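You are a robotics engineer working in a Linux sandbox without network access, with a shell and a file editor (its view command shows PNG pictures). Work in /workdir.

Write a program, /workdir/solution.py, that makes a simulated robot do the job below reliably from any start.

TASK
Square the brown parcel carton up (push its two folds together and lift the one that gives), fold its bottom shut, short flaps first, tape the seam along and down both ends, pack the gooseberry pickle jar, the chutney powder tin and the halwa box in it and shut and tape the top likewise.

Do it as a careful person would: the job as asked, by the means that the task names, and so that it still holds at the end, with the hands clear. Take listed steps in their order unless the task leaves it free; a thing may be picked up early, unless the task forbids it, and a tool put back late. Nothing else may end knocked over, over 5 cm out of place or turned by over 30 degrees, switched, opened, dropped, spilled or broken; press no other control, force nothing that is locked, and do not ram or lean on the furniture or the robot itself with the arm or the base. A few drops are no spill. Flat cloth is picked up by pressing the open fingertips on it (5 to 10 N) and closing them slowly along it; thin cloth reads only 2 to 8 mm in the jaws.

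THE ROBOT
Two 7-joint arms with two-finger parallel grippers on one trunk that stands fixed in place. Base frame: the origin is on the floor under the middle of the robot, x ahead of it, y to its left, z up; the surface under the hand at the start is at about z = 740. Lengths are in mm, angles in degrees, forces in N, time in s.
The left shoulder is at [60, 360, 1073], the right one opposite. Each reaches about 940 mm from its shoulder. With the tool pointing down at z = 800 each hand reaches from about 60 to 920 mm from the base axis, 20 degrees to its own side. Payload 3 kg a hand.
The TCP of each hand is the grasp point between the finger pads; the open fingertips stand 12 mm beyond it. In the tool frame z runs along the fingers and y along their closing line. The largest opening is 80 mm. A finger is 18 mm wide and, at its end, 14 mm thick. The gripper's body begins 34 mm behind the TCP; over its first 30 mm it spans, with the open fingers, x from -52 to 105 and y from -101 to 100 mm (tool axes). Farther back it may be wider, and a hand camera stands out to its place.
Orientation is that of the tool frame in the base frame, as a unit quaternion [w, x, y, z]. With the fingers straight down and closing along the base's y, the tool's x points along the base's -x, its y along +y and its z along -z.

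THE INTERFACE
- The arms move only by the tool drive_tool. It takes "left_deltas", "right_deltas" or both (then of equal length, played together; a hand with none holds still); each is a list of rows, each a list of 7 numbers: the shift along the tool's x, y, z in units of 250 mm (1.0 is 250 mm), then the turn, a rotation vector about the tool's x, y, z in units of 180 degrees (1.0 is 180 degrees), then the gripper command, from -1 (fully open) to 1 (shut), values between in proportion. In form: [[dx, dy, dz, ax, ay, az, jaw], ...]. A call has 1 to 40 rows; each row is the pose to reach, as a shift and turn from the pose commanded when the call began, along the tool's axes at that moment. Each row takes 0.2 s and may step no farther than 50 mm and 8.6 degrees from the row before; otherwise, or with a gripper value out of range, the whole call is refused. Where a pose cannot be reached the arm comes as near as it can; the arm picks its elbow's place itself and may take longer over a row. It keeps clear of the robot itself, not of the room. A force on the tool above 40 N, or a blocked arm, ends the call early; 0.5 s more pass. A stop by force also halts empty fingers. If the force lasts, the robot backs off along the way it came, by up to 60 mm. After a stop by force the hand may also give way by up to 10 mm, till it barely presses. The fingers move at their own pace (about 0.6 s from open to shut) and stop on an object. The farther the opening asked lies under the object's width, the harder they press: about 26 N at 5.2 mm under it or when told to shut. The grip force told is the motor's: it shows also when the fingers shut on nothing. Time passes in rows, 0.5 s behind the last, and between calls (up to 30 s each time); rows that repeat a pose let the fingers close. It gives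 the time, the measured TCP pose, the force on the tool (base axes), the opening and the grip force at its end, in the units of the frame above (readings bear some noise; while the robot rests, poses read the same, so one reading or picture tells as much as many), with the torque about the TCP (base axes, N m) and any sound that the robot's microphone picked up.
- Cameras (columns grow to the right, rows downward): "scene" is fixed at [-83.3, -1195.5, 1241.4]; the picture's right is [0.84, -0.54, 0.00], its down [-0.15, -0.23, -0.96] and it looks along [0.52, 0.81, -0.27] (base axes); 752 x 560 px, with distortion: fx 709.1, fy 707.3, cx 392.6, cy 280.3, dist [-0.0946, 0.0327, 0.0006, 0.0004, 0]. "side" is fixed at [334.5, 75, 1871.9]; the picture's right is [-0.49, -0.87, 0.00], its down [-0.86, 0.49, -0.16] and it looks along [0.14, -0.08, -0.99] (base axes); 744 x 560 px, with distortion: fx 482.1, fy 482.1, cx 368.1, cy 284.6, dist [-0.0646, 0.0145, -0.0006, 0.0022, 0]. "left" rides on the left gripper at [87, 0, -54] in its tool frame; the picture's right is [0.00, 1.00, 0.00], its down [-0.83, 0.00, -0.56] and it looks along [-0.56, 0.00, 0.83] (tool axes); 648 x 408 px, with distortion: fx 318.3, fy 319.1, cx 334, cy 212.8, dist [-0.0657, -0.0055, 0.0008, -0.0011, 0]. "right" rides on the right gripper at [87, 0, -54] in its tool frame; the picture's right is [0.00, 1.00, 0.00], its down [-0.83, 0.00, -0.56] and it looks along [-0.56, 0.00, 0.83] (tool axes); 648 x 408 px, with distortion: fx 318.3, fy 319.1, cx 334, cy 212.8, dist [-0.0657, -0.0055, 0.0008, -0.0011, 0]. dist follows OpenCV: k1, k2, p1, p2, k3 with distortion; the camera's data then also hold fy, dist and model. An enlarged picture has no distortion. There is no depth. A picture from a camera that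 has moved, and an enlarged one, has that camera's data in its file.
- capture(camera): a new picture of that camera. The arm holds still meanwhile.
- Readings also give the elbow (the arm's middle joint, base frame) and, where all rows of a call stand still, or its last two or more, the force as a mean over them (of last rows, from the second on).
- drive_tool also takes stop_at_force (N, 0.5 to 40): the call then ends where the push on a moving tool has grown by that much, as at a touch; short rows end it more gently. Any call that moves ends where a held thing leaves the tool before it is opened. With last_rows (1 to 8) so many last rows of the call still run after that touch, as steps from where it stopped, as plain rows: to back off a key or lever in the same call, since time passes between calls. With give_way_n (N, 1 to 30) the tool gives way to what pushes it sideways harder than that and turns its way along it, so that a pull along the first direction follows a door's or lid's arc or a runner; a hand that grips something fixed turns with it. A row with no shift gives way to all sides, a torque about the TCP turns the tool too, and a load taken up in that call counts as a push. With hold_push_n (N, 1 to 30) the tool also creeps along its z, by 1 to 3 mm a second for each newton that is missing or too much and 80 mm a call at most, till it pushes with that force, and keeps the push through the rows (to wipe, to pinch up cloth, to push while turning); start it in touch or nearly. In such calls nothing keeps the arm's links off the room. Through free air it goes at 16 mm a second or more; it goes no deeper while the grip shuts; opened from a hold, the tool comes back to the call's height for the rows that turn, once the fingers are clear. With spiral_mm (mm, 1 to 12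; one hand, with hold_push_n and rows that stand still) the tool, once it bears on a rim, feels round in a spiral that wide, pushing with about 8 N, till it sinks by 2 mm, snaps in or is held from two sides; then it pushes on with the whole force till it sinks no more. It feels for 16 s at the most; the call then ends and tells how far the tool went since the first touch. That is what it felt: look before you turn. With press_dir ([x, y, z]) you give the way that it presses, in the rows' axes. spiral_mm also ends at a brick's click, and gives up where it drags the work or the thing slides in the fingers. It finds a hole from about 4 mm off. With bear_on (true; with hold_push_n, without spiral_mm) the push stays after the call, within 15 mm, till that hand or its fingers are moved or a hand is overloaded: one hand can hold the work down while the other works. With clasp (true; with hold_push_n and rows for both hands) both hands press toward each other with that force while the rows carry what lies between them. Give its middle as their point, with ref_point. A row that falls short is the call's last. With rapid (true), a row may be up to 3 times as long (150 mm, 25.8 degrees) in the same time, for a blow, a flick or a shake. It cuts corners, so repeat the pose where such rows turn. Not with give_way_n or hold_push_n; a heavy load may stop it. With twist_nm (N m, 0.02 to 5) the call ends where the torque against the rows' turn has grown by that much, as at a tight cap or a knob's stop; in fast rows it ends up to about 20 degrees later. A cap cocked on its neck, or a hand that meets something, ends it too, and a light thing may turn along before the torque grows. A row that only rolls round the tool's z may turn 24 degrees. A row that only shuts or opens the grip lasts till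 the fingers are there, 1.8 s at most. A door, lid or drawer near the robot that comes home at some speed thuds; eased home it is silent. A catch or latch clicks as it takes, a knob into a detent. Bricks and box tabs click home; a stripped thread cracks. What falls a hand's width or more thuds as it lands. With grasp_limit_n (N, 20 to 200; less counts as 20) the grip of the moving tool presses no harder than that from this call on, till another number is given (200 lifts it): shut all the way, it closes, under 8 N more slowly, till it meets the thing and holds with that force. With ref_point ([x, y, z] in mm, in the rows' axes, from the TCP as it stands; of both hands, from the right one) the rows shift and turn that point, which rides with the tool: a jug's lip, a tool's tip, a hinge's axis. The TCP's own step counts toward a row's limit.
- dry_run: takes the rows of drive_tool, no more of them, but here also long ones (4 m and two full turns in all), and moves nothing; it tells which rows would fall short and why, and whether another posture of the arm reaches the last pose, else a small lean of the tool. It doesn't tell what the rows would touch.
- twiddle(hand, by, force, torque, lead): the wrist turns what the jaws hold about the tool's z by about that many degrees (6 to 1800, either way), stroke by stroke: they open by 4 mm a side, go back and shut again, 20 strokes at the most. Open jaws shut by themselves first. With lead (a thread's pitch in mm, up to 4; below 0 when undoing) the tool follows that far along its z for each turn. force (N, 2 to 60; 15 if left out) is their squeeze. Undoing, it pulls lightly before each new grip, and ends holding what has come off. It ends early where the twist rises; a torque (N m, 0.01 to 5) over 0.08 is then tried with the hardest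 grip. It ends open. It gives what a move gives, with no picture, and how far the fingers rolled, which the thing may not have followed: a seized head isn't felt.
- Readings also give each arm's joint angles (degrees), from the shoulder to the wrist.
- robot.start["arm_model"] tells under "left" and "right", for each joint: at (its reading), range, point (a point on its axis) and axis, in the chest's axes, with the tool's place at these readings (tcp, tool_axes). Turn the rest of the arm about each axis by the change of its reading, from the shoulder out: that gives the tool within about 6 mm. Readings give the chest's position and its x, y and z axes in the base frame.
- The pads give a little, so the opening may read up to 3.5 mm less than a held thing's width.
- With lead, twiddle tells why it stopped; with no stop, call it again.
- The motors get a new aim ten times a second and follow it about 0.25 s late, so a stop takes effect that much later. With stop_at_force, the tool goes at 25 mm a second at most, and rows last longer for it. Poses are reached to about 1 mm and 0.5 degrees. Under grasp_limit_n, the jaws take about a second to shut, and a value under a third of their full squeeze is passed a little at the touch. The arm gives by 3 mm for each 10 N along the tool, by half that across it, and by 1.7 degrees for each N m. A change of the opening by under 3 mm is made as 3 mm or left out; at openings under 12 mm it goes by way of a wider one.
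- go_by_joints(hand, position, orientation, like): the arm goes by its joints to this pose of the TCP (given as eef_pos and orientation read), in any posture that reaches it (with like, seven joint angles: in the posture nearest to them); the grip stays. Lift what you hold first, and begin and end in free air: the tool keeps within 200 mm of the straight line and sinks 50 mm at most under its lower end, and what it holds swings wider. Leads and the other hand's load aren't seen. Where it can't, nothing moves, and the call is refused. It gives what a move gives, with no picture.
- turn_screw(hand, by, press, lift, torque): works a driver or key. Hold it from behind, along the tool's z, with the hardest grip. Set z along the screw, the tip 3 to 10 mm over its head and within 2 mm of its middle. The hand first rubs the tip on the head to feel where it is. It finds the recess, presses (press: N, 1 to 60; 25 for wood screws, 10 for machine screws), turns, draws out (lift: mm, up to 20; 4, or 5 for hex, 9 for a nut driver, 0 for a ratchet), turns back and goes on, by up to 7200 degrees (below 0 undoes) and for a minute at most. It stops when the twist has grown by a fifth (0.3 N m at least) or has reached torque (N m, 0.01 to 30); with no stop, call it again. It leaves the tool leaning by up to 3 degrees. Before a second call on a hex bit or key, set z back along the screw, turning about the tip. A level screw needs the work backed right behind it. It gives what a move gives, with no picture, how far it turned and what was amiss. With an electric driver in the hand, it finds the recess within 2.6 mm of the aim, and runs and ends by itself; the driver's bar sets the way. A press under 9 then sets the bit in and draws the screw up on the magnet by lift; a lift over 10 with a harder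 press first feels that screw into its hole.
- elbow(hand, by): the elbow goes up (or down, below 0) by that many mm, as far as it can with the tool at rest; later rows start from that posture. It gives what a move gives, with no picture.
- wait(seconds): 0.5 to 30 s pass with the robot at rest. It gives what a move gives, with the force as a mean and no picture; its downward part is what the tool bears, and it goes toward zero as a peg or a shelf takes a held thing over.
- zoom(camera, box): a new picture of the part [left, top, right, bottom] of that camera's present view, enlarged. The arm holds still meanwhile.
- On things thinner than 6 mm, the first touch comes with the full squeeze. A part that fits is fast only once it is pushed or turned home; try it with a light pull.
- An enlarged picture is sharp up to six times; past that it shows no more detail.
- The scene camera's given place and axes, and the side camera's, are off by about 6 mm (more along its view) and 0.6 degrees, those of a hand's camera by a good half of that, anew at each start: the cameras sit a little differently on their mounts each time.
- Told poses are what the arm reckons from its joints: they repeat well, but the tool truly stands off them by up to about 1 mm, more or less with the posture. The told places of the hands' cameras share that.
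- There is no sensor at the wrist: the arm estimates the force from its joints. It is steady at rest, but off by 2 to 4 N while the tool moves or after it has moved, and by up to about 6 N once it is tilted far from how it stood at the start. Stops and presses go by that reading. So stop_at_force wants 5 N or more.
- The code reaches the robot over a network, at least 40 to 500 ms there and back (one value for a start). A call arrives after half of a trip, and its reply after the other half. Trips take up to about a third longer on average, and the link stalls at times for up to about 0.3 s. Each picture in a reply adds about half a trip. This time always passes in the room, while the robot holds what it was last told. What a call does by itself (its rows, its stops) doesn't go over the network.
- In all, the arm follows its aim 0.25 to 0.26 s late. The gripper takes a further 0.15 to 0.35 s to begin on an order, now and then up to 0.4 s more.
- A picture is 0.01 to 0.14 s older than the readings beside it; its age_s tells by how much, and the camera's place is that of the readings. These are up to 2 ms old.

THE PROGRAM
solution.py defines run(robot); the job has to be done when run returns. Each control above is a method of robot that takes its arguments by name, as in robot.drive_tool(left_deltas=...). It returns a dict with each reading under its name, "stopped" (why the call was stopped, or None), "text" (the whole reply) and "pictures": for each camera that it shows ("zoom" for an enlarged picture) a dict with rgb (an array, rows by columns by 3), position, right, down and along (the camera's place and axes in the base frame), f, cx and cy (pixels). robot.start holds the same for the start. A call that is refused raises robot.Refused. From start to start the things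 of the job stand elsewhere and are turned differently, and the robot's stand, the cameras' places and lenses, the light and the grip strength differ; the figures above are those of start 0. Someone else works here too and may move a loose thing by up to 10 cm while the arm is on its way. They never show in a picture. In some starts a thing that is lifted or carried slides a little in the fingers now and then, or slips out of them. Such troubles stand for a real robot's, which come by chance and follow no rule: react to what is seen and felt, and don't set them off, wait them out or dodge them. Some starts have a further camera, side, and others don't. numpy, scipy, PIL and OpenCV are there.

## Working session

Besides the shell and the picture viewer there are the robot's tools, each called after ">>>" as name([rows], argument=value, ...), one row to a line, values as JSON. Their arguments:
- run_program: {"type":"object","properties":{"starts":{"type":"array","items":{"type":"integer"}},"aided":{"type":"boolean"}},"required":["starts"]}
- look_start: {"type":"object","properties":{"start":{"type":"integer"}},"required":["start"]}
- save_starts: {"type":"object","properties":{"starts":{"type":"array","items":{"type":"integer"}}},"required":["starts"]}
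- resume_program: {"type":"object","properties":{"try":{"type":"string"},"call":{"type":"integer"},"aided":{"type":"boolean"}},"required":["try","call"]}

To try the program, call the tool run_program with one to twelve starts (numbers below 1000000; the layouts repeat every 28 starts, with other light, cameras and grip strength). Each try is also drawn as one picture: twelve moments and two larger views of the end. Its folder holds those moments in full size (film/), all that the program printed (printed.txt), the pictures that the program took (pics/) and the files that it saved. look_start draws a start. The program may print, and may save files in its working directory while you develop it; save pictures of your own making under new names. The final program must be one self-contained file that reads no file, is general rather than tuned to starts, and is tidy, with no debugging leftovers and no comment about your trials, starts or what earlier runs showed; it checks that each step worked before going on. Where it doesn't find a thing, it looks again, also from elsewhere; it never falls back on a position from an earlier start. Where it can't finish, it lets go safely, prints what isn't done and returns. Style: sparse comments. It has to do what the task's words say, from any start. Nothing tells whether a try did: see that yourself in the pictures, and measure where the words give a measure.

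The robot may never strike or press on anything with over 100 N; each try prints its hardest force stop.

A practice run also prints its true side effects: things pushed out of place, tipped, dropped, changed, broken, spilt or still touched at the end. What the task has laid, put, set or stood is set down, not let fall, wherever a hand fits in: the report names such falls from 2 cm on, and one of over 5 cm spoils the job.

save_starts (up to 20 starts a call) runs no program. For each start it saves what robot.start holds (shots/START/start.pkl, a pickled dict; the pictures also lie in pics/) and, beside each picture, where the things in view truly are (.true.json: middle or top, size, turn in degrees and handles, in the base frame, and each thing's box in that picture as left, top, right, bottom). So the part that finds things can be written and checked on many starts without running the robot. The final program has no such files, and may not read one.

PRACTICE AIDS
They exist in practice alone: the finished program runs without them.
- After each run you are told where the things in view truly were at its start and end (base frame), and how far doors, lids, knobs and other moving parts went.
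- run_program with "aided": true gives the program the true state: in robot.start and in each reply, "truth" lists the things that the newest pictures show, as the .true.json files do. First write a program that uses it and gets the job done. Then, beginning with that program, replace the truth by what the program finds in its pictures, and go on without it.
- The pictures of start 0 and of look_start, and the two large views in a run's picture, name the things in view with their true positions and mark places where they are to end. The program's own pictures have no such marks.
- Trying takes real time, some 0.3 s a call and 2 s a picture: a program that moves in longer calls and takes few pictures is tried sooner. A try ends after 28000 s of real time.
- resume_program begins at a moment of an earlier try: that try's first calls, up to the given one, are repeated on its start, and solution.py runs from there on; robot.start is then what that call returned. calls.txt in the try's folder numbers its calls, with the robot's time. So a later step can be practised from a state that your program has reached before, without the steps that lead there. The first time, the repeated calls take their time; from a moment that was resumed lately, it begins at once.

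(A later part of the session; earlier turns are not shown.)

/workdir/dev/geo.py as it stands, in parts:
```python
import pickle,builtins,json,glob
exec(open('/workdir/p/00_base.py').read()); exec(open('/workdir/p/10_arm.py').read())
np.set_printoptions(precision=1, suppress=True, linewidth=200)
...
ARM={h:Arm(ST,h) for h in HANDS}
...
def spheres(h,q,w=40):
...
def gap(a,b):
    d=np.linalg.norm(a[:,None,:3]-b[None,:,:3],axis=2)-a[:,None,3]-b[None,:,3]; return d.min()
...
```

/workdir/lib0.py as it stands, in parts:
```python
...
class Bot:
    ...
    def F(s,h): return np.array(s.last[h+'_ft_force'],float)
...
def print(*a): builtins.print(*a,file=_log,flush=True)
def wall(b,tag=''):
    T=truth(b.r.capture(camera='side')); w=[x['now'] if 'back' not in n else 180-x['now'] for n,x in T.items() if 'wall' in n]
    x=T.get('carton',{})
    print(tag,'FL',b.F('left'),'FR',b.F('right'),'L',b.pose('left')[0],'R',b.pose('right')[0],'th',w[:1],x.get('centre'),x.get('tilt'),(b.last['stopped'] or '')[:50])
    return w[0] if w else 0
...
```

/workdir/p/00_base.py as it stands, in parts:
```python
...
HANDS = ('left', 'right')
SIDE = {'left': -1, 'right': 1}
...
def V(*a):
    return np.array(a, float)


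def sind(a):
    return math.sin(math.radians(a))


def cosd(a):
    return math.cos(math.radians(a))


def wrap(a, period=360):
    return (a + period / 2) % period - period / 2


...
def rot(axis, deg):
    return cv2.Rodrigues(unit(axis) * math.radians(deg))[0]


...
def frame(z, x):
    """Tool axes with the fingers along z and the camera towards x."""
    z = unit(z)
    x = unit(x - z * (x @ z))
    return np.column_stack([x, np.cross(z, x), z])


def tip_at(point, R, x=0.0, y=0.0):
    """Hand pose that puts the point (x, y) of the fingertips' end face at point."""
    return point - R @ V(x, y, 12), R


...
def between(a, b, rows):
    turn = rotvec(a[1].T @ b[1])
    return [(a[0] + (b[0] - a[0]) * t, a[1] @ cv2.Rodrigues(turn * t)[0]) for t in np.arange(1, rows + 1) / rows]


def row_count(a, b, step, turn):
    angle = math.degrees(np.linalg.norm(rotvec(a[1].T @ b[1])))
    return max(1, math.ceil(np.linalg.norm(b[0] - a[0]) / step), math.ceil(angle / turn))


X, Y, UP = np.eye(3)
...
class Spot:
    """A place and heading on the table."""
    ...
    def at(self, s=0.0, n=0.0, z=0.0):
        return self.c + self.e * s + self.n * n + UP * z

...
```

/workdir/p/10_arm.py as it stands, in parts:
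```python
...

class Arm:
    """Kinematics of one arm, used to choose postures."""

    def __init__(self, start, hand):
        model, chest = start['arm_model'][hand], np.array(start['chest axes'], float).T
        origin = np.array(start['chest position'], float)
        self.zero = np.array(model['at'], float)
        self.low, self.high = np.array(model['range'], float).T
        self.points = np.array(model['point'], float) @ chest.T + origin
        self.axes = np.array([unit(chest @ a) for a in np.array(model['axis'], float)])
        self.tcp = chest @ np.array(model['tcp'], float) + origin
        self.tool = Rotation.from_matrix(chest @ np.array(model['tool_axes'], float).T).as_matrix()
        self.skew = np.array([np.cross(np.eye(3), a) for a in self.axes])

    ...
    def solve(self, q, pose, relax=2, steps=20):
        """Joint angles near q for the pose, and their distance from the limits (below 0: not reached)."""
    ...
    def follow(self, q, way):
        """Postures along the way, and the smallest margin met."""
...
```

View /workdir/view/m.png

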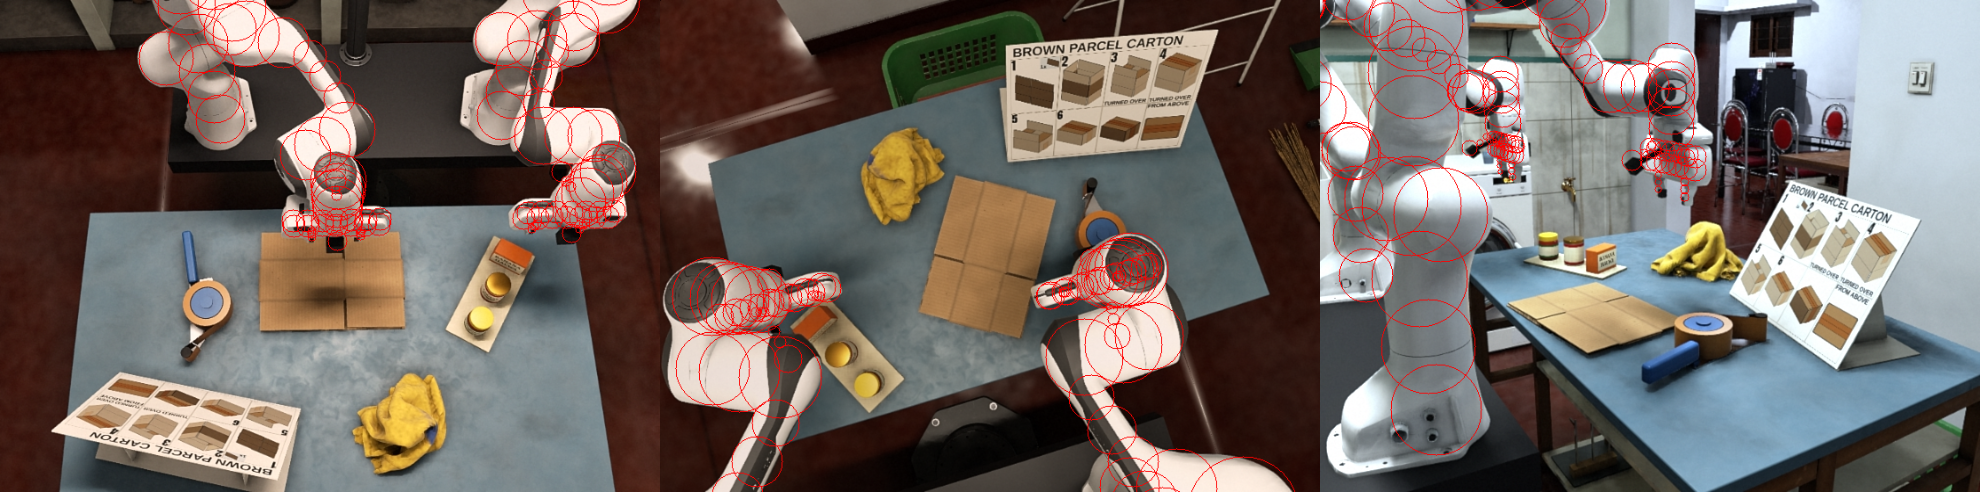

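```bash
cd /workdir; for r in 005 006 007 008 009 010 011; do echo "=== $r"; f=$(ls -d runs/${r}_*)/solution.py; grep -n "def at\|k=\|return L(\|g=math" $f | cut -c1-190 | head -6; cat $(dirname $f)/log.txt $(dirname $f)/printed.txt 2>/dev/null| cut -c1-150 | head -9; done
```

```text
=== 005
43:        ang=math.degrees(Rot.from_matrix(a[1].T@b[1]).magnitude())
64:        r2=x*x+y*y; k=1+d[0]*r2+d[1]*r2*r2
 t 3.6 stopped None
    left [489.8, 114.4, 770.5] F [-0.7, 0.4, 1.3] T [-0.07, 0.06, -0.03] w 50.2 0.0 q [11.5, 28.0, 14.7, 133.8, 82.0, 25.2, 35.9]
    right [490.0, -273.8, 767.3] F [0.7, 0.7, -0.3] T [-0.15, 0.01, 0.12] w 50.2 0.1 q [14.1, 22.1, -2.0, 146.6, 4.0, 11.4, 98.3]
 t 5.2 stopped in row 1 (left hand): the force on the tool changed by as much | l [489.5 114.6 755. ] F[-0.5  2.3  1.9] w49.8 | r [ 490.  -273.8  767.
[-0.5  0.1  0. ]
 t 6.8 stopped in row 1 (right hand): the force on the tool changed by as muc | l [489.5 114.5 755. ] F[1.1 1.1 0.3] w50.2 | r [ 490.2 -274.3  752.3] 
[ 0.2 -0.3  0.3]
 t 8.2  | l [489.9 101.1 756.4] F[0.4 1.  0. ] w50.2 | r [ 489.4 -266.3  753.8] F[ 1.3 -1.3 -1.1] w50.2
 front [490.0, -10.0, 742.0] yaw -90.0 tilt 0 in [445.0, -10.0, 813.0] -90.0 babo=0 bawa=178 frbo=0 frto=0 lebo=0 leto=0 lewa=2 ribo=-0 rito=-0 riwa=2
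=== 006
43:        ang=math.degrees(Rot.from_matrix(a[1].T@b[1]).magnitude())
64:        r2=x*x+y*y; k=1+d[0]*r2+d[1]*r2*r2
 t 5.7  | l [489.9  99.7 753.6] F[ 0.7 -0.1 -0.2] w50.2 | r [ 490.7 -261.9  753.5] F[-1.  -1.4  0.1] w50.2
241 t 6.5  | l [490.   99.8 753.8] F[ 0.7 -0.3 -0.2] w50.2 | r [ 490.7 -259.8  753.7] F[-0.5 -1.8 -0.1] w50.2
 front [490.0, -10.0, 742.0] yaw -90.0 tilt 0 in [445.0, -10.0, 813.0] -90.0 bato=0 bawa=178 frbo=0 frto=0 lebo=0 leto=0 lewa=2 ribo=-0 rito=-0 riwa=2
239 t 7.4  | l [490.   99.9 753.8] F[ 0.5  0.1 -0.1] w50.2 | r [ 490.4 -258.1  753.5] F[ 0.3 -2.7  0.7] w50.2
 front [490.0, -9.0, 742.0] yaw -90.0 tilt 0 in [445.0, -9.0, 814.0] -90.0 babo=0 bato=0 bawa=178 frto=0 lebo=0 leto=0 lewa=2 ribo=-0 rito=-0 riwa=2
237 t 8.3  | l [490.  101.  753.7] F[ 0.7  3.  -0.7] w50.2 | r [ 490.6 -256.9  753.4] F[ 0.4 -5.5  0.5] w50.2
 front [490.0, -8.0, 742.0] yaw -90.0 tilt 0 in [445.0, -8.0, 814.0] -90.0 babo=0 bato=0 bawa=178 frto=0 lebo=0 leto=0 lewa=2 ribo=-0 rito=-0 riwa=2
235 t 9.2  | l [490.  101.8 753.7] F[ 0.1  5.1 -0.1] w50.2 | r [ 490.4 -255.8  753.2] F[ 0.4 -8.1  1.1] w50.2
 front [490.0, -7.0, 742.0] yaw -90.0 tilt 0 in [445.0, -7.0, 813.0] -90.0 babo=0 bato=0 bawa=178 frto=0 lebo=0 leto=0 lewa=2 ribo=-0 rito=-0 riwa=2
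=== 007
43:        ang=math.degrees(Rot.from_matrix(a[1].T@b[1]).magnitude())
64:        r2=x*x+y*y; k=1+d[0]*r2+d[1]*r2*r2
 t 2.4  | l [415.  120.3 828.5] F[ 0.7 -0.1  0.8] w80.2 | r [ 478.6  -76.5 1003.9] F[-0.2  0.   0.4] w80.2
 t 6.0  | l [414.9 120.3 828.9] F[ 0.  -1.3  0.6] w80.2 | r [ 415.6 -279.7  829.1] F[1.1 1.3 1.3] w80.2
trial 8 2.5 0 9.5 r
3 FL [ 0.5  7.6 -0.4] FR [ 0.1 -7.4  0.3] L [490.2 100.5 753.2] R [ 490.4 -258.7  763. ] th [2.0] [490.0, -10.0, 742.0] 0 
6 FL [-0.5 15.3  1.5] FR [  0.8 -15.7  -0.5] L [490.7 100.2 753.2] R [ 490.4 -258.5  764.2] th [3.0] [490.0, -10.0, 742.0] 0 
9 FL [-1.3 21.6  2.9] FR [  0.8 -21.    0.1] L [491.2  99.9 753.2] R [ 490.9 -258.2  766.5] th [3.8] [490.0, -10.0, 742.0] 0 
12 FL [-0.7 28.7  4. ] FR [ -0.1 -29.4   0.7] L [491.3  99.8 753.2] R [ 490.9 -258.   768.4] th [4.6] [490.0, -10.0, 742.0] 0 
13.5 FL [-1.1 32.6  3.2] FR [ -0.4 -32.9   0.3] L [491.5  99.9 753.2] R [ 490.8 -257.8  769.3] th [4.9] [490.0, -10.0, 742.0] 0 
trial 8 2.5 8 2.5 
=== 008
43:        ang=math.degrees(Rot.from_matrix(a[1].T@b[1]).magnitude())
64:        r2=x*x+y*y; k=1+d[0]*r2+d[1]*r2*r2
115:    def at(th):
116:        k=float(np.interp(th,[2,8,20,40],[6,6,3,1])); tl=float(np.interp(th,[12,30,60,90,120],[8,25,50,70,78]))
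118:        return L(-100+k+sh+np.interp(th,[12,30,60,90],[0,3,3,0]),np.interp(th,[12,30],[0,3]),tl),Rr(100+140*cosd(th)-k+sh+4*sind(th),5.5+140*sind(th)-np.interp(th,[8,40],[0,10]),0)
 FL [ 0.2 13.9  2.5] FR [  0.5 -13.5  -0.8] L [490.5 100.1 753.1] R [ 489.9 -258.5  761.5] th [2.1] [489.0, -10.0, 742.0] 0 
8 FL [ 0.2 13.5  2.6] FR [  0.3 -13.8  -0.9] L [490.4 100.  753.1] R [ 490.1 -257.1  776.5] th [8.3] [489.0, -10.0, 742.0] 0 
15 FL [-0.2 11.1  1.3] FR [ -0.2 -10.9   1. ] L [490.6 100.3 753.5] R [ 490.4 -254.6  790.6] th [14.6] [489.0, -10.0, 742.0] 0 
25 FL [-0.7  8.4 -1.3] FR [  0.7 -10.4   0.5] L [490.3 101.8 755.8] R [ 489.9 -248.1  811.5] th [24.5] [489.0, -11.0, 744.0] 1 
35 FL [-0.2 10.7 -1.2] FR [-1.5 -9.2  2.8] L [490.6  97.6 757.4] R [ 491.  -243.1  830.4] th [34.4] [490.0, -16.0, 746.0] 2 
45 FL [-0.6 12.5 -0.6] FR [-0.4 -8.6  4. ] L [490.7  89.6 757.5] R [ 490.6 -237.8  848.4] th [44.4] [490.0, -24.0, 747.0] 3 
60 FL [-1.1 14.7  0.7] FR [-1.7 -9.   7.8] L [491.   76.6 757.3] R [ 491.3 -223.7  872.4] th [60.4] [490.0, -38.0, 748.0] 4 
75 FL [-1.2 18.2 13. ] FR [-0.7 -7.1  9.2] L [491.8  65.6 760.2] R [ 491.7 -204.6  887.2] th [75.6] [491.0, -49.0, 751.0] 5 
90 FL [ 2.5  3.1 -0.4] FR [-0.6 -1.3  0.3] L [493.1  65.4 761.9] R [ 492.  -197.   890.2] th [79.6] [492.0, -51.0, 752.0] 6 stopped in row 5 (left han
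=== 009
43:        ang=math.degrees(Rot.from_matrix(a[1].T@b[1]).magnitude())
64:        r2=x*x+y*y; k=1+d[0]*r2+d[1]*r2*r2
112:    def at(th,sh):
113:        k=float(np.interp(th,[2,8,20,90],[6,6,4,4])); tl=float(np.clip(th-30,8,50))
114:        g=math.degrees(18*(sind(tl)-sind(8))/200)
115:        return L(-100+k+sh,np.interp(th,[12,30],[0,1.5]),tl),Rr(100+140*cosd(th-g)-k+sh,5.+140*sind(th-g)-2*(1-cosd(th)),0)
 FL [-0.4 15.4  2.7] FR [  0.3 -13.   -0.6] L [490.7 100.1 753.2] R [ 490.5 -258.7  762.1] th [2.4] [490.0, -10.0, 742.0] 0 
15 FL [ 0.4 11.9  1.2] FR [  1.2 -11.1  -1. ] L [490.4 100.4 753.2] R [ 490.4 -253.6  792.9] th [15.2] [490.0, -10.0, 742.0] 0 
40 FL [ 0.7 11.1 -1.8] FR [ 0.  -7.7  1.8] L [489.9  85.8 754. ] R [ 490.8 -240.8  847.1] th [41.1] [490.0, -26.0, 742.0] 0 
60 FL [ 0.1  7.  -0.9] FR [ 0.3 -4.6  3. ] L [490.  57. 756.] R [ 490.9 -235.2  876.9] th [62.5] [490.0, -57.0, 746.0] 2 
75 FL [ 1.8  4.  -0.4] FR [-1.2 -3.2  2.6] L [490.4  41.3 756.1] R [ 491.2 -219.1  890.3] th [78.1] [490.0, -73.0, 748.0] 3 
88 FL [ 0.3  9.6 -0.3] FR [-0.6 -9.3  3.3] L [491.6  43.6 756.3] R [ 490.5 -190.4  895.4] th [90.7] [491.0, -74.0, 749.0] 4 
70 FL [ 1.4  2.6 -0.6] FR [-0.5 -0.4  4.8] L [490.   41.3 756.5] R [ 490.8 -229.   887.4] th [73.5] [490.0, -74.0, 747.0] 3 
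55 FL [ 0.4  6.5 -0.3] FR [-0.3 -4.6  7.7] L [490.4  40.6 756.2] R [ 490.7 -259.6  872. ] th [58.4] [490.0, -73.0, 745.0] 2 
42 FL [ 0.9  8.1 -0.7] FR [-0.1 -7.4  8.7] L [490.2  39.7 754.9] R [ 491.  -281.9  852.4] th [44.9] [490.0, -72.0, 743.0] 1 
=== 010
46:        ang=math.degrees(Rot.from_matrix(a[1].T@b[1]).magnitude())
67:        r2=x*x+y*y; k=1+d[0]*r2+d[1]*r2*r2
Traceback (most recent call last):
  File "solution.py", line 114, in run
    b=Bot(robot); T=truth(robot.start); g=T['blue tape gun']; print(g)
                                          ~^^^^^^^^^^^^^^^^^
KeyError: 'blue tape gun'
=== 011
46:        ang=math.degrees(Rot.from_matrix(a[1].T@b[1]).magnitude())
67:        r2=x*x+y*y; k=1+d[0]*r2+d[1]*r2*r2
Traceback (most recent call last):
  File "solution.py", line 114, in run
    b=Bot(robot); T=gunT(b,'scene'); g=T['blue tape gun']; print(g)
                                       ~^^^^^^^^^^^^^^^^^
KeyError: 'blue tape gun'
```

```bash
cd /workdir; cat > p/30_poses.py <<'EOF'
# ---------------------------------------------------------------- hand poses

def heel_pose(tube, s, z, lean):
    """Left fingertips against the left fold of the lying carton."""
    R = frame(tube.e * sind(lean) - UP * cosd(lean), tube.e)
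    return tip_at(tube.at(s, 0, z + 18 * sind(lean)), R, 9)


def fold_pose(tube, s, z):
    """Right fingertips against the right fold of the lying carton."""
    return tip_at(tube.at(s, 0, z), frame(-UP, -tube.e), 9)


def straddle_pose(tube, angle, dz, lean, ds=0.0):
    """Right hand with one finger on the lying carton's upper wall and one beside its corner."""
    R = frame(-tube.e * sind(lean) - UP * cosd(lean), -tube.n)
    return tip_at(tube.at(65 + 140 * cosd(angle) + ds, 0, 7 + 140 * sind(angle) + dz), R, 0, 20)


def raising_way(tube, angle, goal, foot):
    """Left hand poses that take the lying carton by its upper near flap and stand it at goal."""
    height = 140 * sind(angle) + 7
    start = tube.at(70 * cosd(angle))

    def grip(tilt, bend, t, lift, slide):
        turn = rot(UP, t * wrap(goal.yaw - tube.yaw)) @ rot(-tube.e, tilt)
        middle = start + (goal.c - start) * t + tube.n * slide + UP * (foot * sind(tilt) + height / 2 * cosd(tilt) + lift)
        along = rot(-tube.e, bend) @ tube.n
        return middle + turn @ (UP * (height / 2 - 1.7) - tube.n * 51 - along * 48), turn @ frame(along, -tube.e)

    carry = [grip(8 + 82 * t, 27 * (1 - t), t, np.interp(t, [0, .3, 1], [0, 12, 15]), 9 * (1 - t))
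             for t in np.linspace(0, 1, 19)]
    return (grip(0, 0, 0, 0, 0)[0], carry[0][1]), carry


def crease_pose(box, side, hinge, inset, dz):
    """Fingertips on a short flap, inset from its hinge."""
    R = frame(-side * box.e * cosd(37) - UP * sind(37), UP)
    return tip_at(box.at(side * (101.7 - inset), 0, hinge + dz), R, -9)


def keeper_pose(box, z, n=-28.0, lean=0.0):
    """Left hand with one finger on each short flap."""
    return tip_at(box.at(0, n, z), frame(box.n * sind(lean) - UP * cosd(lean), -box.n))


def flap_pose(box, side, hinge, angle, reach, lean, out=0.0, dz=0.0):
    """Fingertips on the outer face of a long flap that is folded in by angle, reach from its hinge."""
    R = frame(-side * box.n * sind(lean) - UP * cosd(lean), side * box.n)
    inset, z = reach * sind(angle) - 1.8 * cosd(angle), reach * cosd(angle) + 1.8 * sind(angle)
    return tip_at(box.at(0, side * (71.7 - inset + out), hinge + z + dz), R, -9)


def spread_pose(box, side, angle, out=0.0, dz=0.0):
    """Fingertips on the inner face of a long top flap that is folded out by angle."""
    lean = np.interp(angle, [10, 65], [24, 6])
    R = frame(-side * box.n * sind(lean) - UP * cosd(lean), side * box.n)
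    edge, back = (9, 14) if angle < 90 + lean else (-9, 30)
    slope = max(lean, angle)
    n = 71.7 + 70 * sind(angle) - back * sind(slope) - 1.8 * cosd(angle) + out
    z = 103 + 70 * cosd(angle) - back * cosd(slope) + 1.8 * sind(angle) + dz
    return tip_at(box.at(0, side * n, z), R, edge)


def seam_pose(box, s, z, lean=0.0, n=0.0):
    """Left hand with one finger on each long flap."""
    return tip_at(box.at(s, n, z), frame(box.e * sind(lean) - UP * cosd(lean), box.e))


def clasp_pose(box, side, tilt, lift=0.0, squeeze=0.0):
    """Fingertips on an end wall of the upturned carton, which has rolled away by tilt."""
    roll, up = rot(box.e, -tilt), rot(box.e, 50) @ UP
    R = frame(-side * box.e * cosd(12) - up * sind(12), up)
    middle = box.at(0, 0, 87 * cosd(tilt) + 73.3 * sind(tilt) + lift)
    return middle + roll @ (side * box.e * (103.5 - squeeze) - box.n * 38 + UP * 58 - R @ V(9, 0, 12)), roll @ R


def nudge_pose(box, side, squeeze, z):
    """Open fingertips against an end wall."""
    return tip_at(box.at(side * (103.5 - squeeze), 0, z), frame(-side * box.e - UP, UP), 9)


GUN_IN_HAND = frame(V(sind(18), 0, -cosd(18)), -X)


def roller_pose(box, s, z, pitch, lean=0.0, n=0.0):
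    """Right hand holding the gun with its roller across the seam; pitch 0 has the handle above the roller."""
    x = -UP * cosd(pitch) - box.e * sind(pitch)
    gun = rot(box.e, lean) @ np.column_stack([x, np.cross(box.n, x), box.n])
    return box.at(s, n, z) - gun @ V(188.5, -33, 0), gun @ GUN_IN_HAND


EOF
cat > dev/scan.py <<'EOF'
exec(open('/workdir/dev/geo.py').read()); exec(open('/workdir/p/30_poses.py').read())
from multiprocessing import Pool
def dense(W):
    out=[W[0]]
    for a,b in zip(W,W[1:]):
        k=max(row_count(x,y,50,15) for x,y in zip(a,b)); out+=list(zip(*[between(x,y,k) for x,y in zip(a,b)]))
    return out
def fams(h,way,n=8,seeds=()):
    a=ARM[h]; rng=np.random.default_rng(1); res=[]; k=len(way)//2
    for i in range(n+len(seeds)):
        q0=np.array(seeds[i],float) if i<len(seeds) else np.clip(V(0,10,SIDE[h]*0+40,120,0,70,-40)+rng.normal(0,1,7)*V(40,35,40,20,70,25,80),a.low,a.high)
        q,m=a.solve(q0,way[0 if i<len(seeds) else k],relax=0 if i<len(seeds) else 25,steps=40)
        if m<0: continue
        if i>=len(seeds): q=a.follow(q,way[:k+1][::-1])[0][-1]
        if any(abs(q-r[1][0]).max()<12 for r in res): continue
        Q,m=a.follow(q,way); res.append((m,Q))
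    return sorted(res,key=lambda r:-r[0])
def env(h,Q,way):
    S=np.vstack([spheres(h,q)[6:] for q in Q]); z=S[:,2]-740
    far=(S[:,0]+S[:,3]*1.24-.73*z)[(z-S[:,3]<265)]
    arm=np.vstack([spheres(h,q)[6:24] for q in Q])
    return (far.max() if len(far) else 0),(arm[:,2]-arm[:,3]).min()-740
def best(W,hands=HANDS,n=8,seeds={}):
    D=dense(W); F={h:fams(h,[d[i] for d in D],n,seeds.get(h,()))[:4] for i,h in enumerate(hands)}
    if not all(F.values()): return (-99,-99,-99,None,None)
    if len(hands)==1: m,Q=F[hands[0]][0]; return (m,m,999,Q,Q)
    out=[]
    SS={h:[[spheres(h,q) for q in Q] for m,Q in F[h]] for h in hands}
    for (ml,QL),SL in zip(F['left'],SS['left']):
        for (mr,QR),SR in zip(F['right'],SS['right']):
            g=min(gap(a,b) for a,b in zip(SL,SR)); out.append((ml,mr,g,QL,QR))
    return max(out,key=lambda r:min(r[0],r[1],(r[2]-25)/2,25)+.01*(r[0]+r[1]))
def I(q): return ' '.join(f'{int(round(v)):4d}' for v in q)
def line(tag,r):
    if r[3] is None: return f'{tag} none'
    return f'{tag} L{r[0]:4.0f} R{r[1]:4.0f} gap{r[2]:4.0f} far{env("right",r[4],0)[0]:4.0f} | {I(r[3][0])} | {I(r[4][0])}'
def fold_way(b,side,hinge,lean,spread):
    P=lambda *a,**k:flap_pose(b,side,hinge,*a,**k)
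    W=[P(-58,70,15,12,70),P(-58,70,15,12,-14),P(-20,70,15,0,-14)] if spread else [P(0,56,lean*.7,25,70),P(0,56,lean*.7,25)]
    return W+[P(0,56,lean*.7),P(20,54,lean),P(40,50,lean),P(60,45,lean),P(90,36,lean,0,-4)]
EOF
cat > dev/s1.py <<'EOF'
exec(open('/workdir/dev/scan.py').read())
def job(a):
    x,y,A,hinge,lr,ll,kl=a; b=Spot(x,y,A); sp=hinge<150
    K=lambda z,n=-28,l=kl:keeper_pose(b,hinge-4+z,n,l)
    FR=fold_way(b,1,hinge,lr,sp); FL=fold_way(b,-1,hinge,ll,sp)
    W=[(K(85),FR[0]),(K(-12),FR[0])]+[(K(-12),p) for p in FR]+[(K(40),FR[-1]),(K(100,-50,kl+10),FR[-1])]+[(p,FR[-1]) for p in FL]
    return line(str(a),best(W))
if __name__=='__main__':
    J=[(x,y,A,h,lr,ll,kl) for x,y,A in((470,-100,262),(470,-220,262),(545,-170,250),(590,-160,240)) for h in(172,103) for lr,ll,kl in((40,35,0),(30,35,10))]
    with Pool(2) as p: print('\n'.join(p.map(job,J)))
EOF
time python3 dev/s1.py
```

```text
(470, -100, 262, 172, 40, 35, 0) L  12 R  47 gap  21 far 534 |   38   12   13  113   -3   55   44 |  -32   44   71   91  -20   94 -129
(470, -100, 262, 172, 30, 35, 10) L  12 R  52 gap  20 far 517 |   36    9   16  120  -13   45   52 |  -36   40   74   97  -23   87 -129
(470, -100, 262, 103, 40, 35, 0) L   1 R  41 gap  -1 far 624 |  -18   66   86  111  -69   78   82 |  -31   46   65   97  -32   76 -129
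(470, -100, 262, 103, 30, 35, 10) L   3 R  46 gap  21 far 624 |   53   15   -2  123  -11   36   52 |  -31   46   65   97  -33   76 -129
(470, -220, 262, 172, 40, 35, 0) L  23 R  51 gap  13 far 534 |   50   29    8   88   -4   63   51 |  -49   39   75   98  -21   95 -140
(470, -220, 262, 172, 30, 35, 10) L  26 R  56 gap  13 far 517 |   59   25   -1   96   -9   53   55 |  -54   34   78  105  -22   87 -140
(470, -220, 262, 103, 40, 35, 0) L  26 R  55 gap  -2 far 624 |   58   33   -2   92    1   55   48 |  -24   24   38  107  -10   68 -154
(470, -220, 262, 103, 30, 35, 10) L  35 R  51 gap  17 far 624 |   72   31  -15   99    0   45   50 |  -47   42   68  105  -32   75 -139
(545, -170, 250, 172, 40, 35, 0) L  40 R  45 gap  21 far 601 |   62   30  -17   87    9   64   23 |  -35   47   66   81  -21   97 -129
(545, -170, 250, 172, 30, 35, 10) L  40 R  50 gap  20 far 583 |   64   25  -17   98    3   50   28 |  -38   43   68   88  -23   90 -129
(545, -170, 250, 103, 40, 35, 0) L  36 R  39 gap  -2 far 685 |   46   33    3   91   -2   56   30 |  -34   48   60   88  -31   79 -130
(545, -170, 250, 103, 30, 35, 10) L  34 R  44 gap  20 far 685 |   55   29   -6  101   -3   42   32 |  -34   49   60   88  -32   79 -130
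(590, -160, 240, 172, 40, 35, 0) L  44 R  42 gap  21 far 634 |   14   41   44   79  -29   71   30 |  -31   50   62   72  -20   97 -123
(590, -160, 240, 172, 30, 35, 10) L  44 R  47 gap  21 far 616 |   10   35   44   91  -33   56   34 |  -34   46   64   79  -23   90 -122
(590, -160, 240, 103, 40, 35, 0) L  32 R  37 gap   4 far 711 |   14   45   41   83  -32   64   31 |  -31   51   56   80  -30   79 -124
(590, -160, 240, 103, 30, 35, 10) L  32 R  42 gap  21 far 711 |   12   40   41   94  -37   49   37 |  -31   52   57   80  -31   80 -124
real	0m4.607s
user	0m6.558s
sys	0m0.301s
```

```bash
cd /workdir; cat > dev/s1.py <<'EOF'
exec(open('/workdir/dev/scan.py').read())
def job(a,show=0):
    x,y,A,hinge,lr,ll,kl=a; b=Spot(x,y,A); sp=hinge<150
    K=lambda z,n=-28,l=kl:keeper_pose(b,hinge-4+z,n,l)
    FR=fold_way(b,1,hinge,lr,sp); FL=fold_way(b,-1,hinge,ll,sp)
    W=[(K(85),FR[0]),(K(-12),FR[0])]+[(K(-12),p) for p in FR]+[(K(40),FR[-1]),(K(100,-50,kl+10),FR[-1])]+[(p,FR[-1]) for p in FL]
    r=best(W,n=16)
    if show:
        for ql,qr,d in zip(r[3],r[4],dense(W)): print(d[0][0].round(),I(ql),'|',d[1][0].round(),I(qr),round(gap(spheres('left',ql),spheres('right',qr))))
    return line(str(a),r)
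print(job((470,-100,262,103,40,35,10),1))
print(ARM['left'].low,ARM['left'].high)
EOF
time python3 dev/s1.py
```

```text
[440. -96. 936.]  -67  -32  116  121   33   41   22 | [ 624. -122.  958.]   -9   29   34   99   -9   70 -144 50
[440. -96. 887.]  -72  -36  123  121   39   36   19 | [ 624. -122.  958.]   -9   29   35   99   -9   70 -144 80
[440. -96. 839.]  -77  -41  130  120   45   32   15 | [ 624. -122.  958.]   -9   29   35   99   -9   70 -144 103
[440. -96. 839.]  -77  -41  129  120   45   33   15 | [ 624. -122.  958.]   -9   29   35   99   -9   70 -144 103
[440. -96. 839.]  -77  -42  129  120   46   33   15 | [ 624. -122.  916.]   -8   33   34  100  -11   65 -143 84
[440. -96. 839.]  -76  -42  129  120   46   33   14 | [ 624. -122.  874.]   -7   37   32  101  -13   61 -143 69
[440. -96. 839.]  -76  -42  128  120   47   33   14 | [ 601. -118.  889.]   -9   32   34  106  -11   60 -142 53
[440. -96. 839.]  -76  -43  128  120   48   34   14 | [ 578. -115.  903.]  -10   28   36  111   -9   59 -142 36
[440. -96. 839.]  -75  -43  128  120   48   34   14 | [ 556. -112.  905.]  -11   32   37  105   -4   72 -144 68
[440. -96. 839.]  -75  -43  127  120   49   34   13 | [ 539. -110.  898.]  -11   38   37   99    0   83 -145 52
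[440. -96. 839.]  -75  -43  127  120   49   34   13 | [ 525. -108.  886.]  -11   38   38  103    0   80 -145 43
[440. -96. 839.]  -74  -44  126  120   50   35   13 | [ 518. -107.  870.]  -11   38   37  104    0   78 -145 39
[440. -96. 839.]  -74  -44  126  120   50   35   12 | [ 520. -107.  844.]  -10   41   36  104   -2   76 -145 34
[440. -96. 865.]  -71  -42  122  120   48   37   14 | [ 520. -107.  844.]  -10   41   36  104   -2   76 -145 36
[440. -96. 891.]  -68  -40  118  121   45   40   15 | [ 520. -107.  844.]  -10   41   37  104   -2   76 -145 46
[428. -94. 921.]  -60  -38  112  125   42   36   18 | [ 520. -107.  844.]  -10   41   37  104   -2   76 -145 74
[416. -92. 950.]  -51  -38  105  129   40   33   22 | [ 520. -107.  844.]  -10   41   37  104   -2   76 -145 77
[383. -88. 953.]  -43  -36  100  132   39   35   24 | [ 520. -107.  844.]  -10   41   37  104   -2   76 -145 106
[349. -83. 955.]  -35  -36   95  136   38   36   26 | [ 520. -107.  844.]  -11   42   37  104   -2   76 -144 115
[316. -78. 958.]  -27  -35   91  138   38   38   29 | [ 520. -107.  844.]  -11   42   37  104   -2   76 -144 113
[316. -78. 916.]  -35  -35  101  139   41   32   28 | [ 520. -107.  844.]  -11   42   37  104   -2   76 -144 105
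[316. -78. 874.]  -43  -36  112  139   46   27   25 | [ 520. -107.  844.]  -11   42   37  104   -3   76 -144 102
[339. -82. 889.]  -45  -36  110  137   44   29   24 | [ 520. -107.  844.]  -11   42   37  104   -3   76 -144 105
[362. -85. 903.]  -48  -36  109  134   43   32   23 | [ 520. -107.  844.]  -11   42   37  104   -3   76 -144 111
[384. -88. 906.]  -48  -40  110  134   45   23   23 | [ 520. -107.  844.]  -11   42   37  104   -3   76 -144 112
[401. -90. 899.]  -50  -46  114  135   48   12   24 | [ 520. -107.  844.]  -11   42   38  104   -3   76 -144 109
[415. -92. 887.]  -54  -47  118  133   49   10   23 | [ 520. -107.  844.]  -11   42   38  104   -3   76 -144 92
[423. -93. 872.]  -58  -48  121  131   50    8   21 | [ 520. -107.  844.]  -11   42   38  104   -3   76 -144 80
[421. -93. 845.]  -62  -49  126  130   52    5   21 | [ 520. -107.  844.]  -11   42   38  104   -3   76 -144 79
(470, -100, 262, 103, 40, 35, 10) L  34 R  57 gap  34 far 624 |  -67  -32  116  121   33   41   22 |   -9   29   34   99   -9   70 -144
[-164.  -99. -164.    6. -164.  -33. -209.] [164.  99. 164. 174. 164. 179. 119.]
real	0m1.218s
user	0m1.287s
sys	0m0.057s
```

```bash
cd /workdir; cat > dev/s2.py <<'EOF'
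exec(open('/workdir/dev/scan.py').read())
import sys
def tapeW(b,T,lam):
    G=lambda s,z,ps,l=0:roller_pose(b,s,T+z,ps,l)
    H=lambda s,z,l=0,n=0:seam_pose(b,s,T+z,l,n)
    h=H(70,-4); off=H(0,45,0,-170); h2=H(-70,-4,12)
    return [(H(70,70),G(-170,60,0,lam)),(h,G(-170,60,0,lam)),(h,G(-150,-42,4,lam)),(h,G(-97,-42,4,lam)),(h,G(-100,8,4,lam)),(h,G(-65,8,8,lam)),(H(70,25,0,-100),G(-65,8,8,lam)),(off,G(-65,8,8,lam)),(off,G(20,8,15)),(off,G(95,10,45)),(H(-70,25,12),G(95,10,45)),(h2,G(95,10,45)),(h2,G(115,-5,85)),(h2,G(112,-42,85)),(h2,G(200,0,55))]
def job(a):
    x,y,A,T,lam=a; b=Spot(x,y,A)
    r=best(tapeW(b,T,lam),n=14,seeds={'left':[[-66,-56,106,105,59,68,79],[-10,40,50,100,-30,70,90]],'right':[[0,48,21,33,14,133,38]]})
    s=line(str(a),r)
    if r[3] is not None: s+=f' low {env("right",r[4],0)[1]:.0f}'
    return s
if __name__=='__main__':
    J=[(x,y,A,T,lam) for x,AA in((430,(255,270)),(480,(250,265)),(540,(240,255)),(590,(225,240))) for y in(-80,-160,-240) for A in AA for T,lam in(((174,0),(107,0)) if x<560 else ((174,0),(174,12),(107,12)))]
    with Pool(2) as p: print('\n'.join(p.map(job,J)))
EOF
time python3 dev/s2.py
```

```text
(430, -80, 255, 174, 0) L   9 R  44 gap -24 far 479 |  -10   68   92  103  -68   87 -192 |    9   53   46   53   31  117   75 low 141
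(430, -80, 255, 107, 0) L  24 R  47 gap  -4 far 527 |  -62  -57  103  107   61   70   95 |   15   50   30   60   38  115   63 low 74
(430, -80, 270, 174, 0) L  25 R  36 gap -36 far 583 |   -8   55   82  102  -56   77 -183 |   36   51   -1   42   58  139   62 low 141
(430, -80, 270, 107, 0) L   9 R  48 gap -18 far 632 |   17   30   40  108  -24   52 -200 |   29   50   15   54   42  129   56 low 74
(430, -160, 255, 174, 0) L  14 R  51 gap -14 far 479 |  -69  -58  103   87   57   80  105 |   -3   43   46   71   33  117   66 low 141
(430, -160, 255, 107, 0) L  15 R  52 gap  10 far 527 |  -70  -62  108   90   61   75  104 |   32   38   -8   73   53  126   46 low 74
(430, -160, 270, 174, 0) L  10 R  43 gap -18 far 583 |   27   37   41   86  -25   66 -198 |   24   36   11   67   42  134   51 low 141
(430, -160, 270, 107, 0) L  -0 R  49 gap  10 far 632 |  -73  -64  107   86   62   77  118 |   24   37   11   73   38  128   44 low 74
(430, -240, 255, 174, 0) L   3 R  47 gap   7 far 479 |  -83  -64  110   62   58   86  116 |   16   28    5   78   45  131   48 low 141
(430, -240, 255, 107, 0) L   5 R  50 gap  10 far 527 |  -82  -68  112   66   61   80  114 |   30   31  -12   83   46  129   38 low 74
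(430, -240, 270, 174, 0) L  13 R  42 gap -18 far 583 |   39   53   41   58  -33   78 -196 |   21   27    7   80   37  136   41 low 141
(430, -240, 270, 107, 0) L  12 R  45 gap -17 far 632 |   42   54   32   64  -28   69 -197 |   21   29    8   85   33  129   35 low 74
(480, -80, 250, 174, 0) L  -3 R  -6 gap -23 far 491 |   -9   69   91   97  -69   88 -202 |    4   73   80   41    1  116   89 low 141
(480, -80, 250, 107, 0) L  -4 R  -2 gap -66 far 540 |   -9   70   84  100  -71   81 -201 |    3   76   76   44    1  114   83 low 74
(480, -80, 265, 174, 0) L  14 R -10 gap -60 far 600 |   -7   59   81   95  -59   80 -192 |    8   73   80   42    1  125   86 low 141
(480, -80, 265, 107, 0) L  15 R  -6 gap -59 far 648 |   -7   69   82   97  -70   80 -189 |   10   74   72   41    2  125   78 low 74
(480, -160, 250, 174, 0) L   0 R  38 gap -37 far 491 |    7   70   86   79  -70   90 -204 |   31   52  -23   44   75  139   62 low 141
(480, -160, 250, 107, 0) L  -2 R  49 gap  -6 far 540 |   10   62   69   83  -58   75 -206 |   18   49    9   55   49  125   57 low 74
(480, -160, 265, 174, 0) L  17 R  34 gap -27 far 600 |   10   69   84   75  -68   90 -192 |   29   53   -6   40   60  144   59 low 141
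(480, -160, 265, 107, 0) L   8 R  45 gap -14 far 648 |   22   50   47   81  -38   66 -201 |   22   51   11   52   42  134   52 low 74
(480, -240, 250, 174, 0) L  -3 R  45 gap -23 far 491 |   29   76   85   50  -76   96 -209 |   13   40    4   60   50  134   56 low 141
(480, -240, 250, 107, 0) L   9 R  51 gap  10 far 540 |  -90  -70  114   56   60   82  110 |   14   42    4   66   45  128   48 low 74
(480, -240, 265, 174, 0) L   7 R  34 gap -13 far 600 |   35   73   76   40  -69   94 -202 |   30   40  -14   59   49  145   43 low 141
(480, -240, 265, 107, 0) L  -9 R  40 gap  10 far 648 |  -93  -85   88   47   87   94  119 |   31   41  -13   66   43  138   35 low 74
(540, -80, 240, 174, 0) L  38 R -21 gap -14 far 475 |  -78  -55  104   91   54   78   79 |   -1   74   79   41    1  111   91 low 141
(540, -80, 240, 107, 0) L  15 R -17 gap  -2 far 579 |   59   30  -12   98    8   52  104 |    2   77   74   39    1  111   85 low 74
(540, -80, 255, 174, 0) L  25 R -28 gap -67 far 589 |  -81  -58  104   87   57   80   94 |   10   75   79   29    0  127   88 low 141
(540, -80, 255, 107, 0) L  26 R -23 gap -51 far 637 |  -82  -62  108   89   60   74   93 |    7   76   72   38    1  121   82 low 74
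(540, -160, 240, 174, 0) L   8 R -13 gap -31 far 475 |   55   37   -4   75    2   68  111 |   -4   73   78   36    3  119   89 low 141
(540, -160, 240, 107, 0) L  28 R  -7 gap -70 far 590 |  -86  -64  113   75   58   77   87 |   12   81   73    7   -1  130   84 low 74
(540, -160, 255, 174, 0) L  14 R -18 gap -85 far 589 |  -91  -63  109   65   58   85  105 |    7   75   79   26    0  133   86 low 141
(540, -160, 255, 107, 0) L  16 R -18 gap -81 far 637 |  -90  -67  112   69   60   79  103 |   26   82 -101   10  164  148   80 low 74
(540, -240, 240, 174, 0) L-162 R  -8 gap -68 far 475 |   56   65    0   27    0   88  116 |   -6   75   80   28    0  129   88 low 141
(540, -240, 240, 107, 0) L -33 R  -3 gap -42 far 590 |   33   86   93   39  -90   95 -209 |  -12   75   75   42    1  121   81 low 74
(540, -240, 255, 174, 0) L -32 R  -7 gap -66 far 589 |   46   63   27   35  -25   86 -209 |   10   76   79    9   -1  147   85 low 141
(540, -240, 255, 107, 0) L -18 R  -2 gap -72 far 637 | -121  -70  164   28   14   83  119 |   -9   73   72   45    1  129   76 low 74
(590, -80, 225, 174, 0) L  27 R -26 gap  -5 far 411 |   41   28    6   90   -3   62   92 |   12   78   76    8   -1  116   94 low 141
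(590, -80, 225, 174, 12) L  27 R -22 gap -46 far 411 |   41   28    6   90   -3   62   92 |   16   74   64    9   -2  114   92 low 141
(590, -80, 225, 107, 12) L  28 R -18 gap -37 far 590 |   45   32    1   94    0   54   91 |   14   77   61   13   -1  110   87 low 74
(590, -80, 240, 174, 0) L  35 R -37 gap -17 far 525 |  -88  -58  107   81   55   80   79 |   -2   74   77   42    1  111   91 low 141
(590, -80, 240, 174, 12) L  13 R -27 gap -53 far 525 |   43   32    3   85   -2   64  106 |   20   74   64    9   -2  124   87 low 141
(590, -80, 240, 107, 12) L  31 R -25 gap -35 far 574 |  -88  -62  111   84   58   74   77 |    8   71   62   33    0  111   82 low 74
(590, -160, 225, 174, 0) L  32 R -21 gap   1 far 411 |  -93  -61  113   66   54   83   73 |  -12   74   78   42    1  107   92 low 141
(590, -160, 225, 174, 12) L  23 R -15 gap -35 far 411 |   49   41    2   70   -1   70   96 |   -3   68   68   35    0  108   89 low 141
(590, -160, 225, 107, 12) L  31 R -12 gap -40 far 590 |   62   45  -17   73   13   63   88 |    3   74   63   24    0  110   84 low 74
(590, -160, 240, 174, 0) L  29 R -28 gap -41 far 525 |  -98  -64  113   58   56   86   90 |   -7   74   78   41    1  117   89 low 141
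(590, -160, 240, 174, 12) L  29 R -19 gap -55 far 525 |  -98  -64  113   58   56   86   90 |   -4   65   67   44    1  113   84 low 141
(590, -160, 240, 107, 12) L  24 R -13 gap -49 far 574 |  -97  -68  115   63   58   80   88 |   -3   68   63   45    1  110   78 low 74
(590, -240, 225, 174, 0) L  -4 R -20 gap -34 far 411 |   54   75    0    9    0   96   99 |   -8   76   78   23    0  121   91 low 141
(590, -240, 225, 174, 12) L  -4 R  -9 gap -19 far 411 |   53   55    0   45    0   80   99 |  -15   65   69   44    1  109   86 low 141
(590, -240, 225, 107, 12) L-148 R  -3 gap -66 far 591 |   53   70    0   27    0   83   99 |  -14   68   65   45    1  106   81 low 74
(590, -240, 240, 174, 0) L -10 R -22 gap -54 far 525 |   53   55    0   45    0   79  113 |  -16   73   79   46    1  120   87 low 141
(590, -240, 240, 174, 12) L -13 R -11 gap -54 far 525 | -121  -58  164   42   12   81  109 |   -8   65   68   40    1  121   80 low 141
(590, -240, 240, 107, 12) L -13 R  -6 gap -58 far 574 | -121  -61  164   45   11   75  109 |   -4   69   62   35    0  120   74 low 74
real	0m25.618s
user	0m48.401s
sys	0m0.106s
```

```bash
cd /workdir; grep -v '^$' runs/026_start21/log.txt | cut -c1-170 | head -12; python3 - <<'EOF'
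import re
s=open('/workdir/p/10_arm.py').read()
s=s.replace("        self.points = np.array(model['point']","        self.low[3] = max(self.low[3], STRETCHED)\n        self.points = np.array(model['point']")
s=s.replace("class Arm:","STRETCHED = 27.0  # elbow angle of the longest reach\n\n\nclass Arm:")
open('/workdir/p/10_arm.py','w').write(s)
EOF
cat > dev/s3.py <<'EOF'
exec(open('/workdir/dev/scan.py').read())
def m(x,y,A,lam,ps,T=174):
    b=Spot(x,y,A); G=lambda s,z,p,l=0:roller_pose(b,s,T+z,p,l)
    W=[G(-124,-42,ps,lam),G(-113,5,ps,lam),G(-80,9,ps+5,lam),G(-40,9,25,lam),G(20,9,25,lam/2),G(95,10,45),G(115,-5,85),G(112,-42,85),G(200,0,55)]
    return max(ARM['right'].follow(q,W)[1] for q in([0,48,21,45,14,133,38],[20,45,-10,55,60,135,50],[-10,55,45,50,30,115,75]))
def job(a):
    lam,ps,x,y=a
    return f'lam{lam} ps{ps} x{x} y{y}: '+' '.join(f'{m(x,y,A,lam,ps):4.0f}' for A in(210,225,240,255,270))
if __name__=='__main__':
    J=[(lam,ps,x,y) for lam,ps in((0,4),(0,20),(10,4),(10,20)) for x in(500,540,580) for y in(-100,-170,-240)]
    with Pool(2) as p: print('\n'.join(p.map(job,J)))
EOF
time python3 dev/s3.py
```

```text
SHORT t: 2.5
left_eef_pos: [489.2, 69.6, 815.2]
left_orientation: [0.001, -0.002, 1.0, -0.001]
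left_ft_force: [1.1, -0.5, 0.1]
left_torque: [-0.04, 0.29, 0.02]
left_grip_width: 20.1
left_grasp_force: 0.0
left_joint angles: [20.7, 22.3, 12.1, 133.3, -10.7, 25.1, 41.9]
left_elbow: [235.9, 275.0, 1335.0]
left hand out of reach, approached as far as the arm can: row 9 (row 9: the arm would meet the other ar
SHORT t: 5.3
left_eef_pos: [489.8, 67.2, 797.8]
lam0 ps4 x500 y-100:    0   20   41   31   20
lam0 ps4 x500 y-170:    7   27   48   41   33
lam0 ps4 x500 y-240:   16   37   51   41   32
lam0 ps4 x540 y-100:    6   26   21  -53 -151
lam0 ps4 x540 y-170:   13   33   32   19    7
lam0 ps4 x540 y-240:   21   43   37   30    6
lam0 ps4 x580 y-100:   12   13 -111  -63 -139
lam0 ps4 x580 y-170:   18   24  -37  -47 -116
lam0 ps4 x580 y-240:   26   28    7 -105 -241
lam0 ps20 x500 y-100:    0   20   42   49   38
lam0 ps20 x500 y-170:    7   27   49   46   34
lam0 ps20 x500 y-240:   16   37   51   41   32
lam0 ps20 x540 y-100:    6   26   48   35   17
lam0 ps20 x540 y-170:   13   33   52   41   26
lam0 ps20 x540 y-240:   21   43   51   37    6
lam0 ps20 x580 y-100:   12   33   32  -17  -77
lam0 ps20 x580 y-170:   18   40   38   20 -189
lam0 ps20 x580 y-240:   26   49   40   26 -206
lam10 ps4 x500 y-100:   -0   20   42   46   38
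lam10 ps4 x500 y-170:    7   27   49   47   34
lam10 ps4 x500 y-240:   16   37   51   41   32
lam10 ps4 x540 y-100:    6   26   38   29   24
lam10 ps4 x540 y-170:   12   33   47   41   26
lam10 ps4 x540 y-240:   21   43   50   37    7
lam10 ps4 x580 y-100:   12   30   12  -54 -167
lam10 ps4 x580 y-170:   18   38   29   20 -182
lam10 ps4 x580 y-240:   26   43   36   30 -206
lam10 ps20 x500 y-100:    0   20   42   50   38
lam10 ps20 x500 y-170:    7   27   49   46   34
lam10 ps20 x500 y-240:   16   37   51   41   32
lam10 ps20 x540 y-100:    6   26   50   47   31
lam10 ps20 x540 y-170:   12   33   54   43   26
lam10 ps20 x540 y-240:   21   43   50   37    7
lam10 ps20 x580 y-100:   12   33   46   34    5
lam10 ps20 x580 y-170:   18   40   51   39 -182
lam10 ps20 x580 y-240:   26   49   47   32 -206
real	0m5.058s
user	0m5.516s
sys	0m0.228s
```

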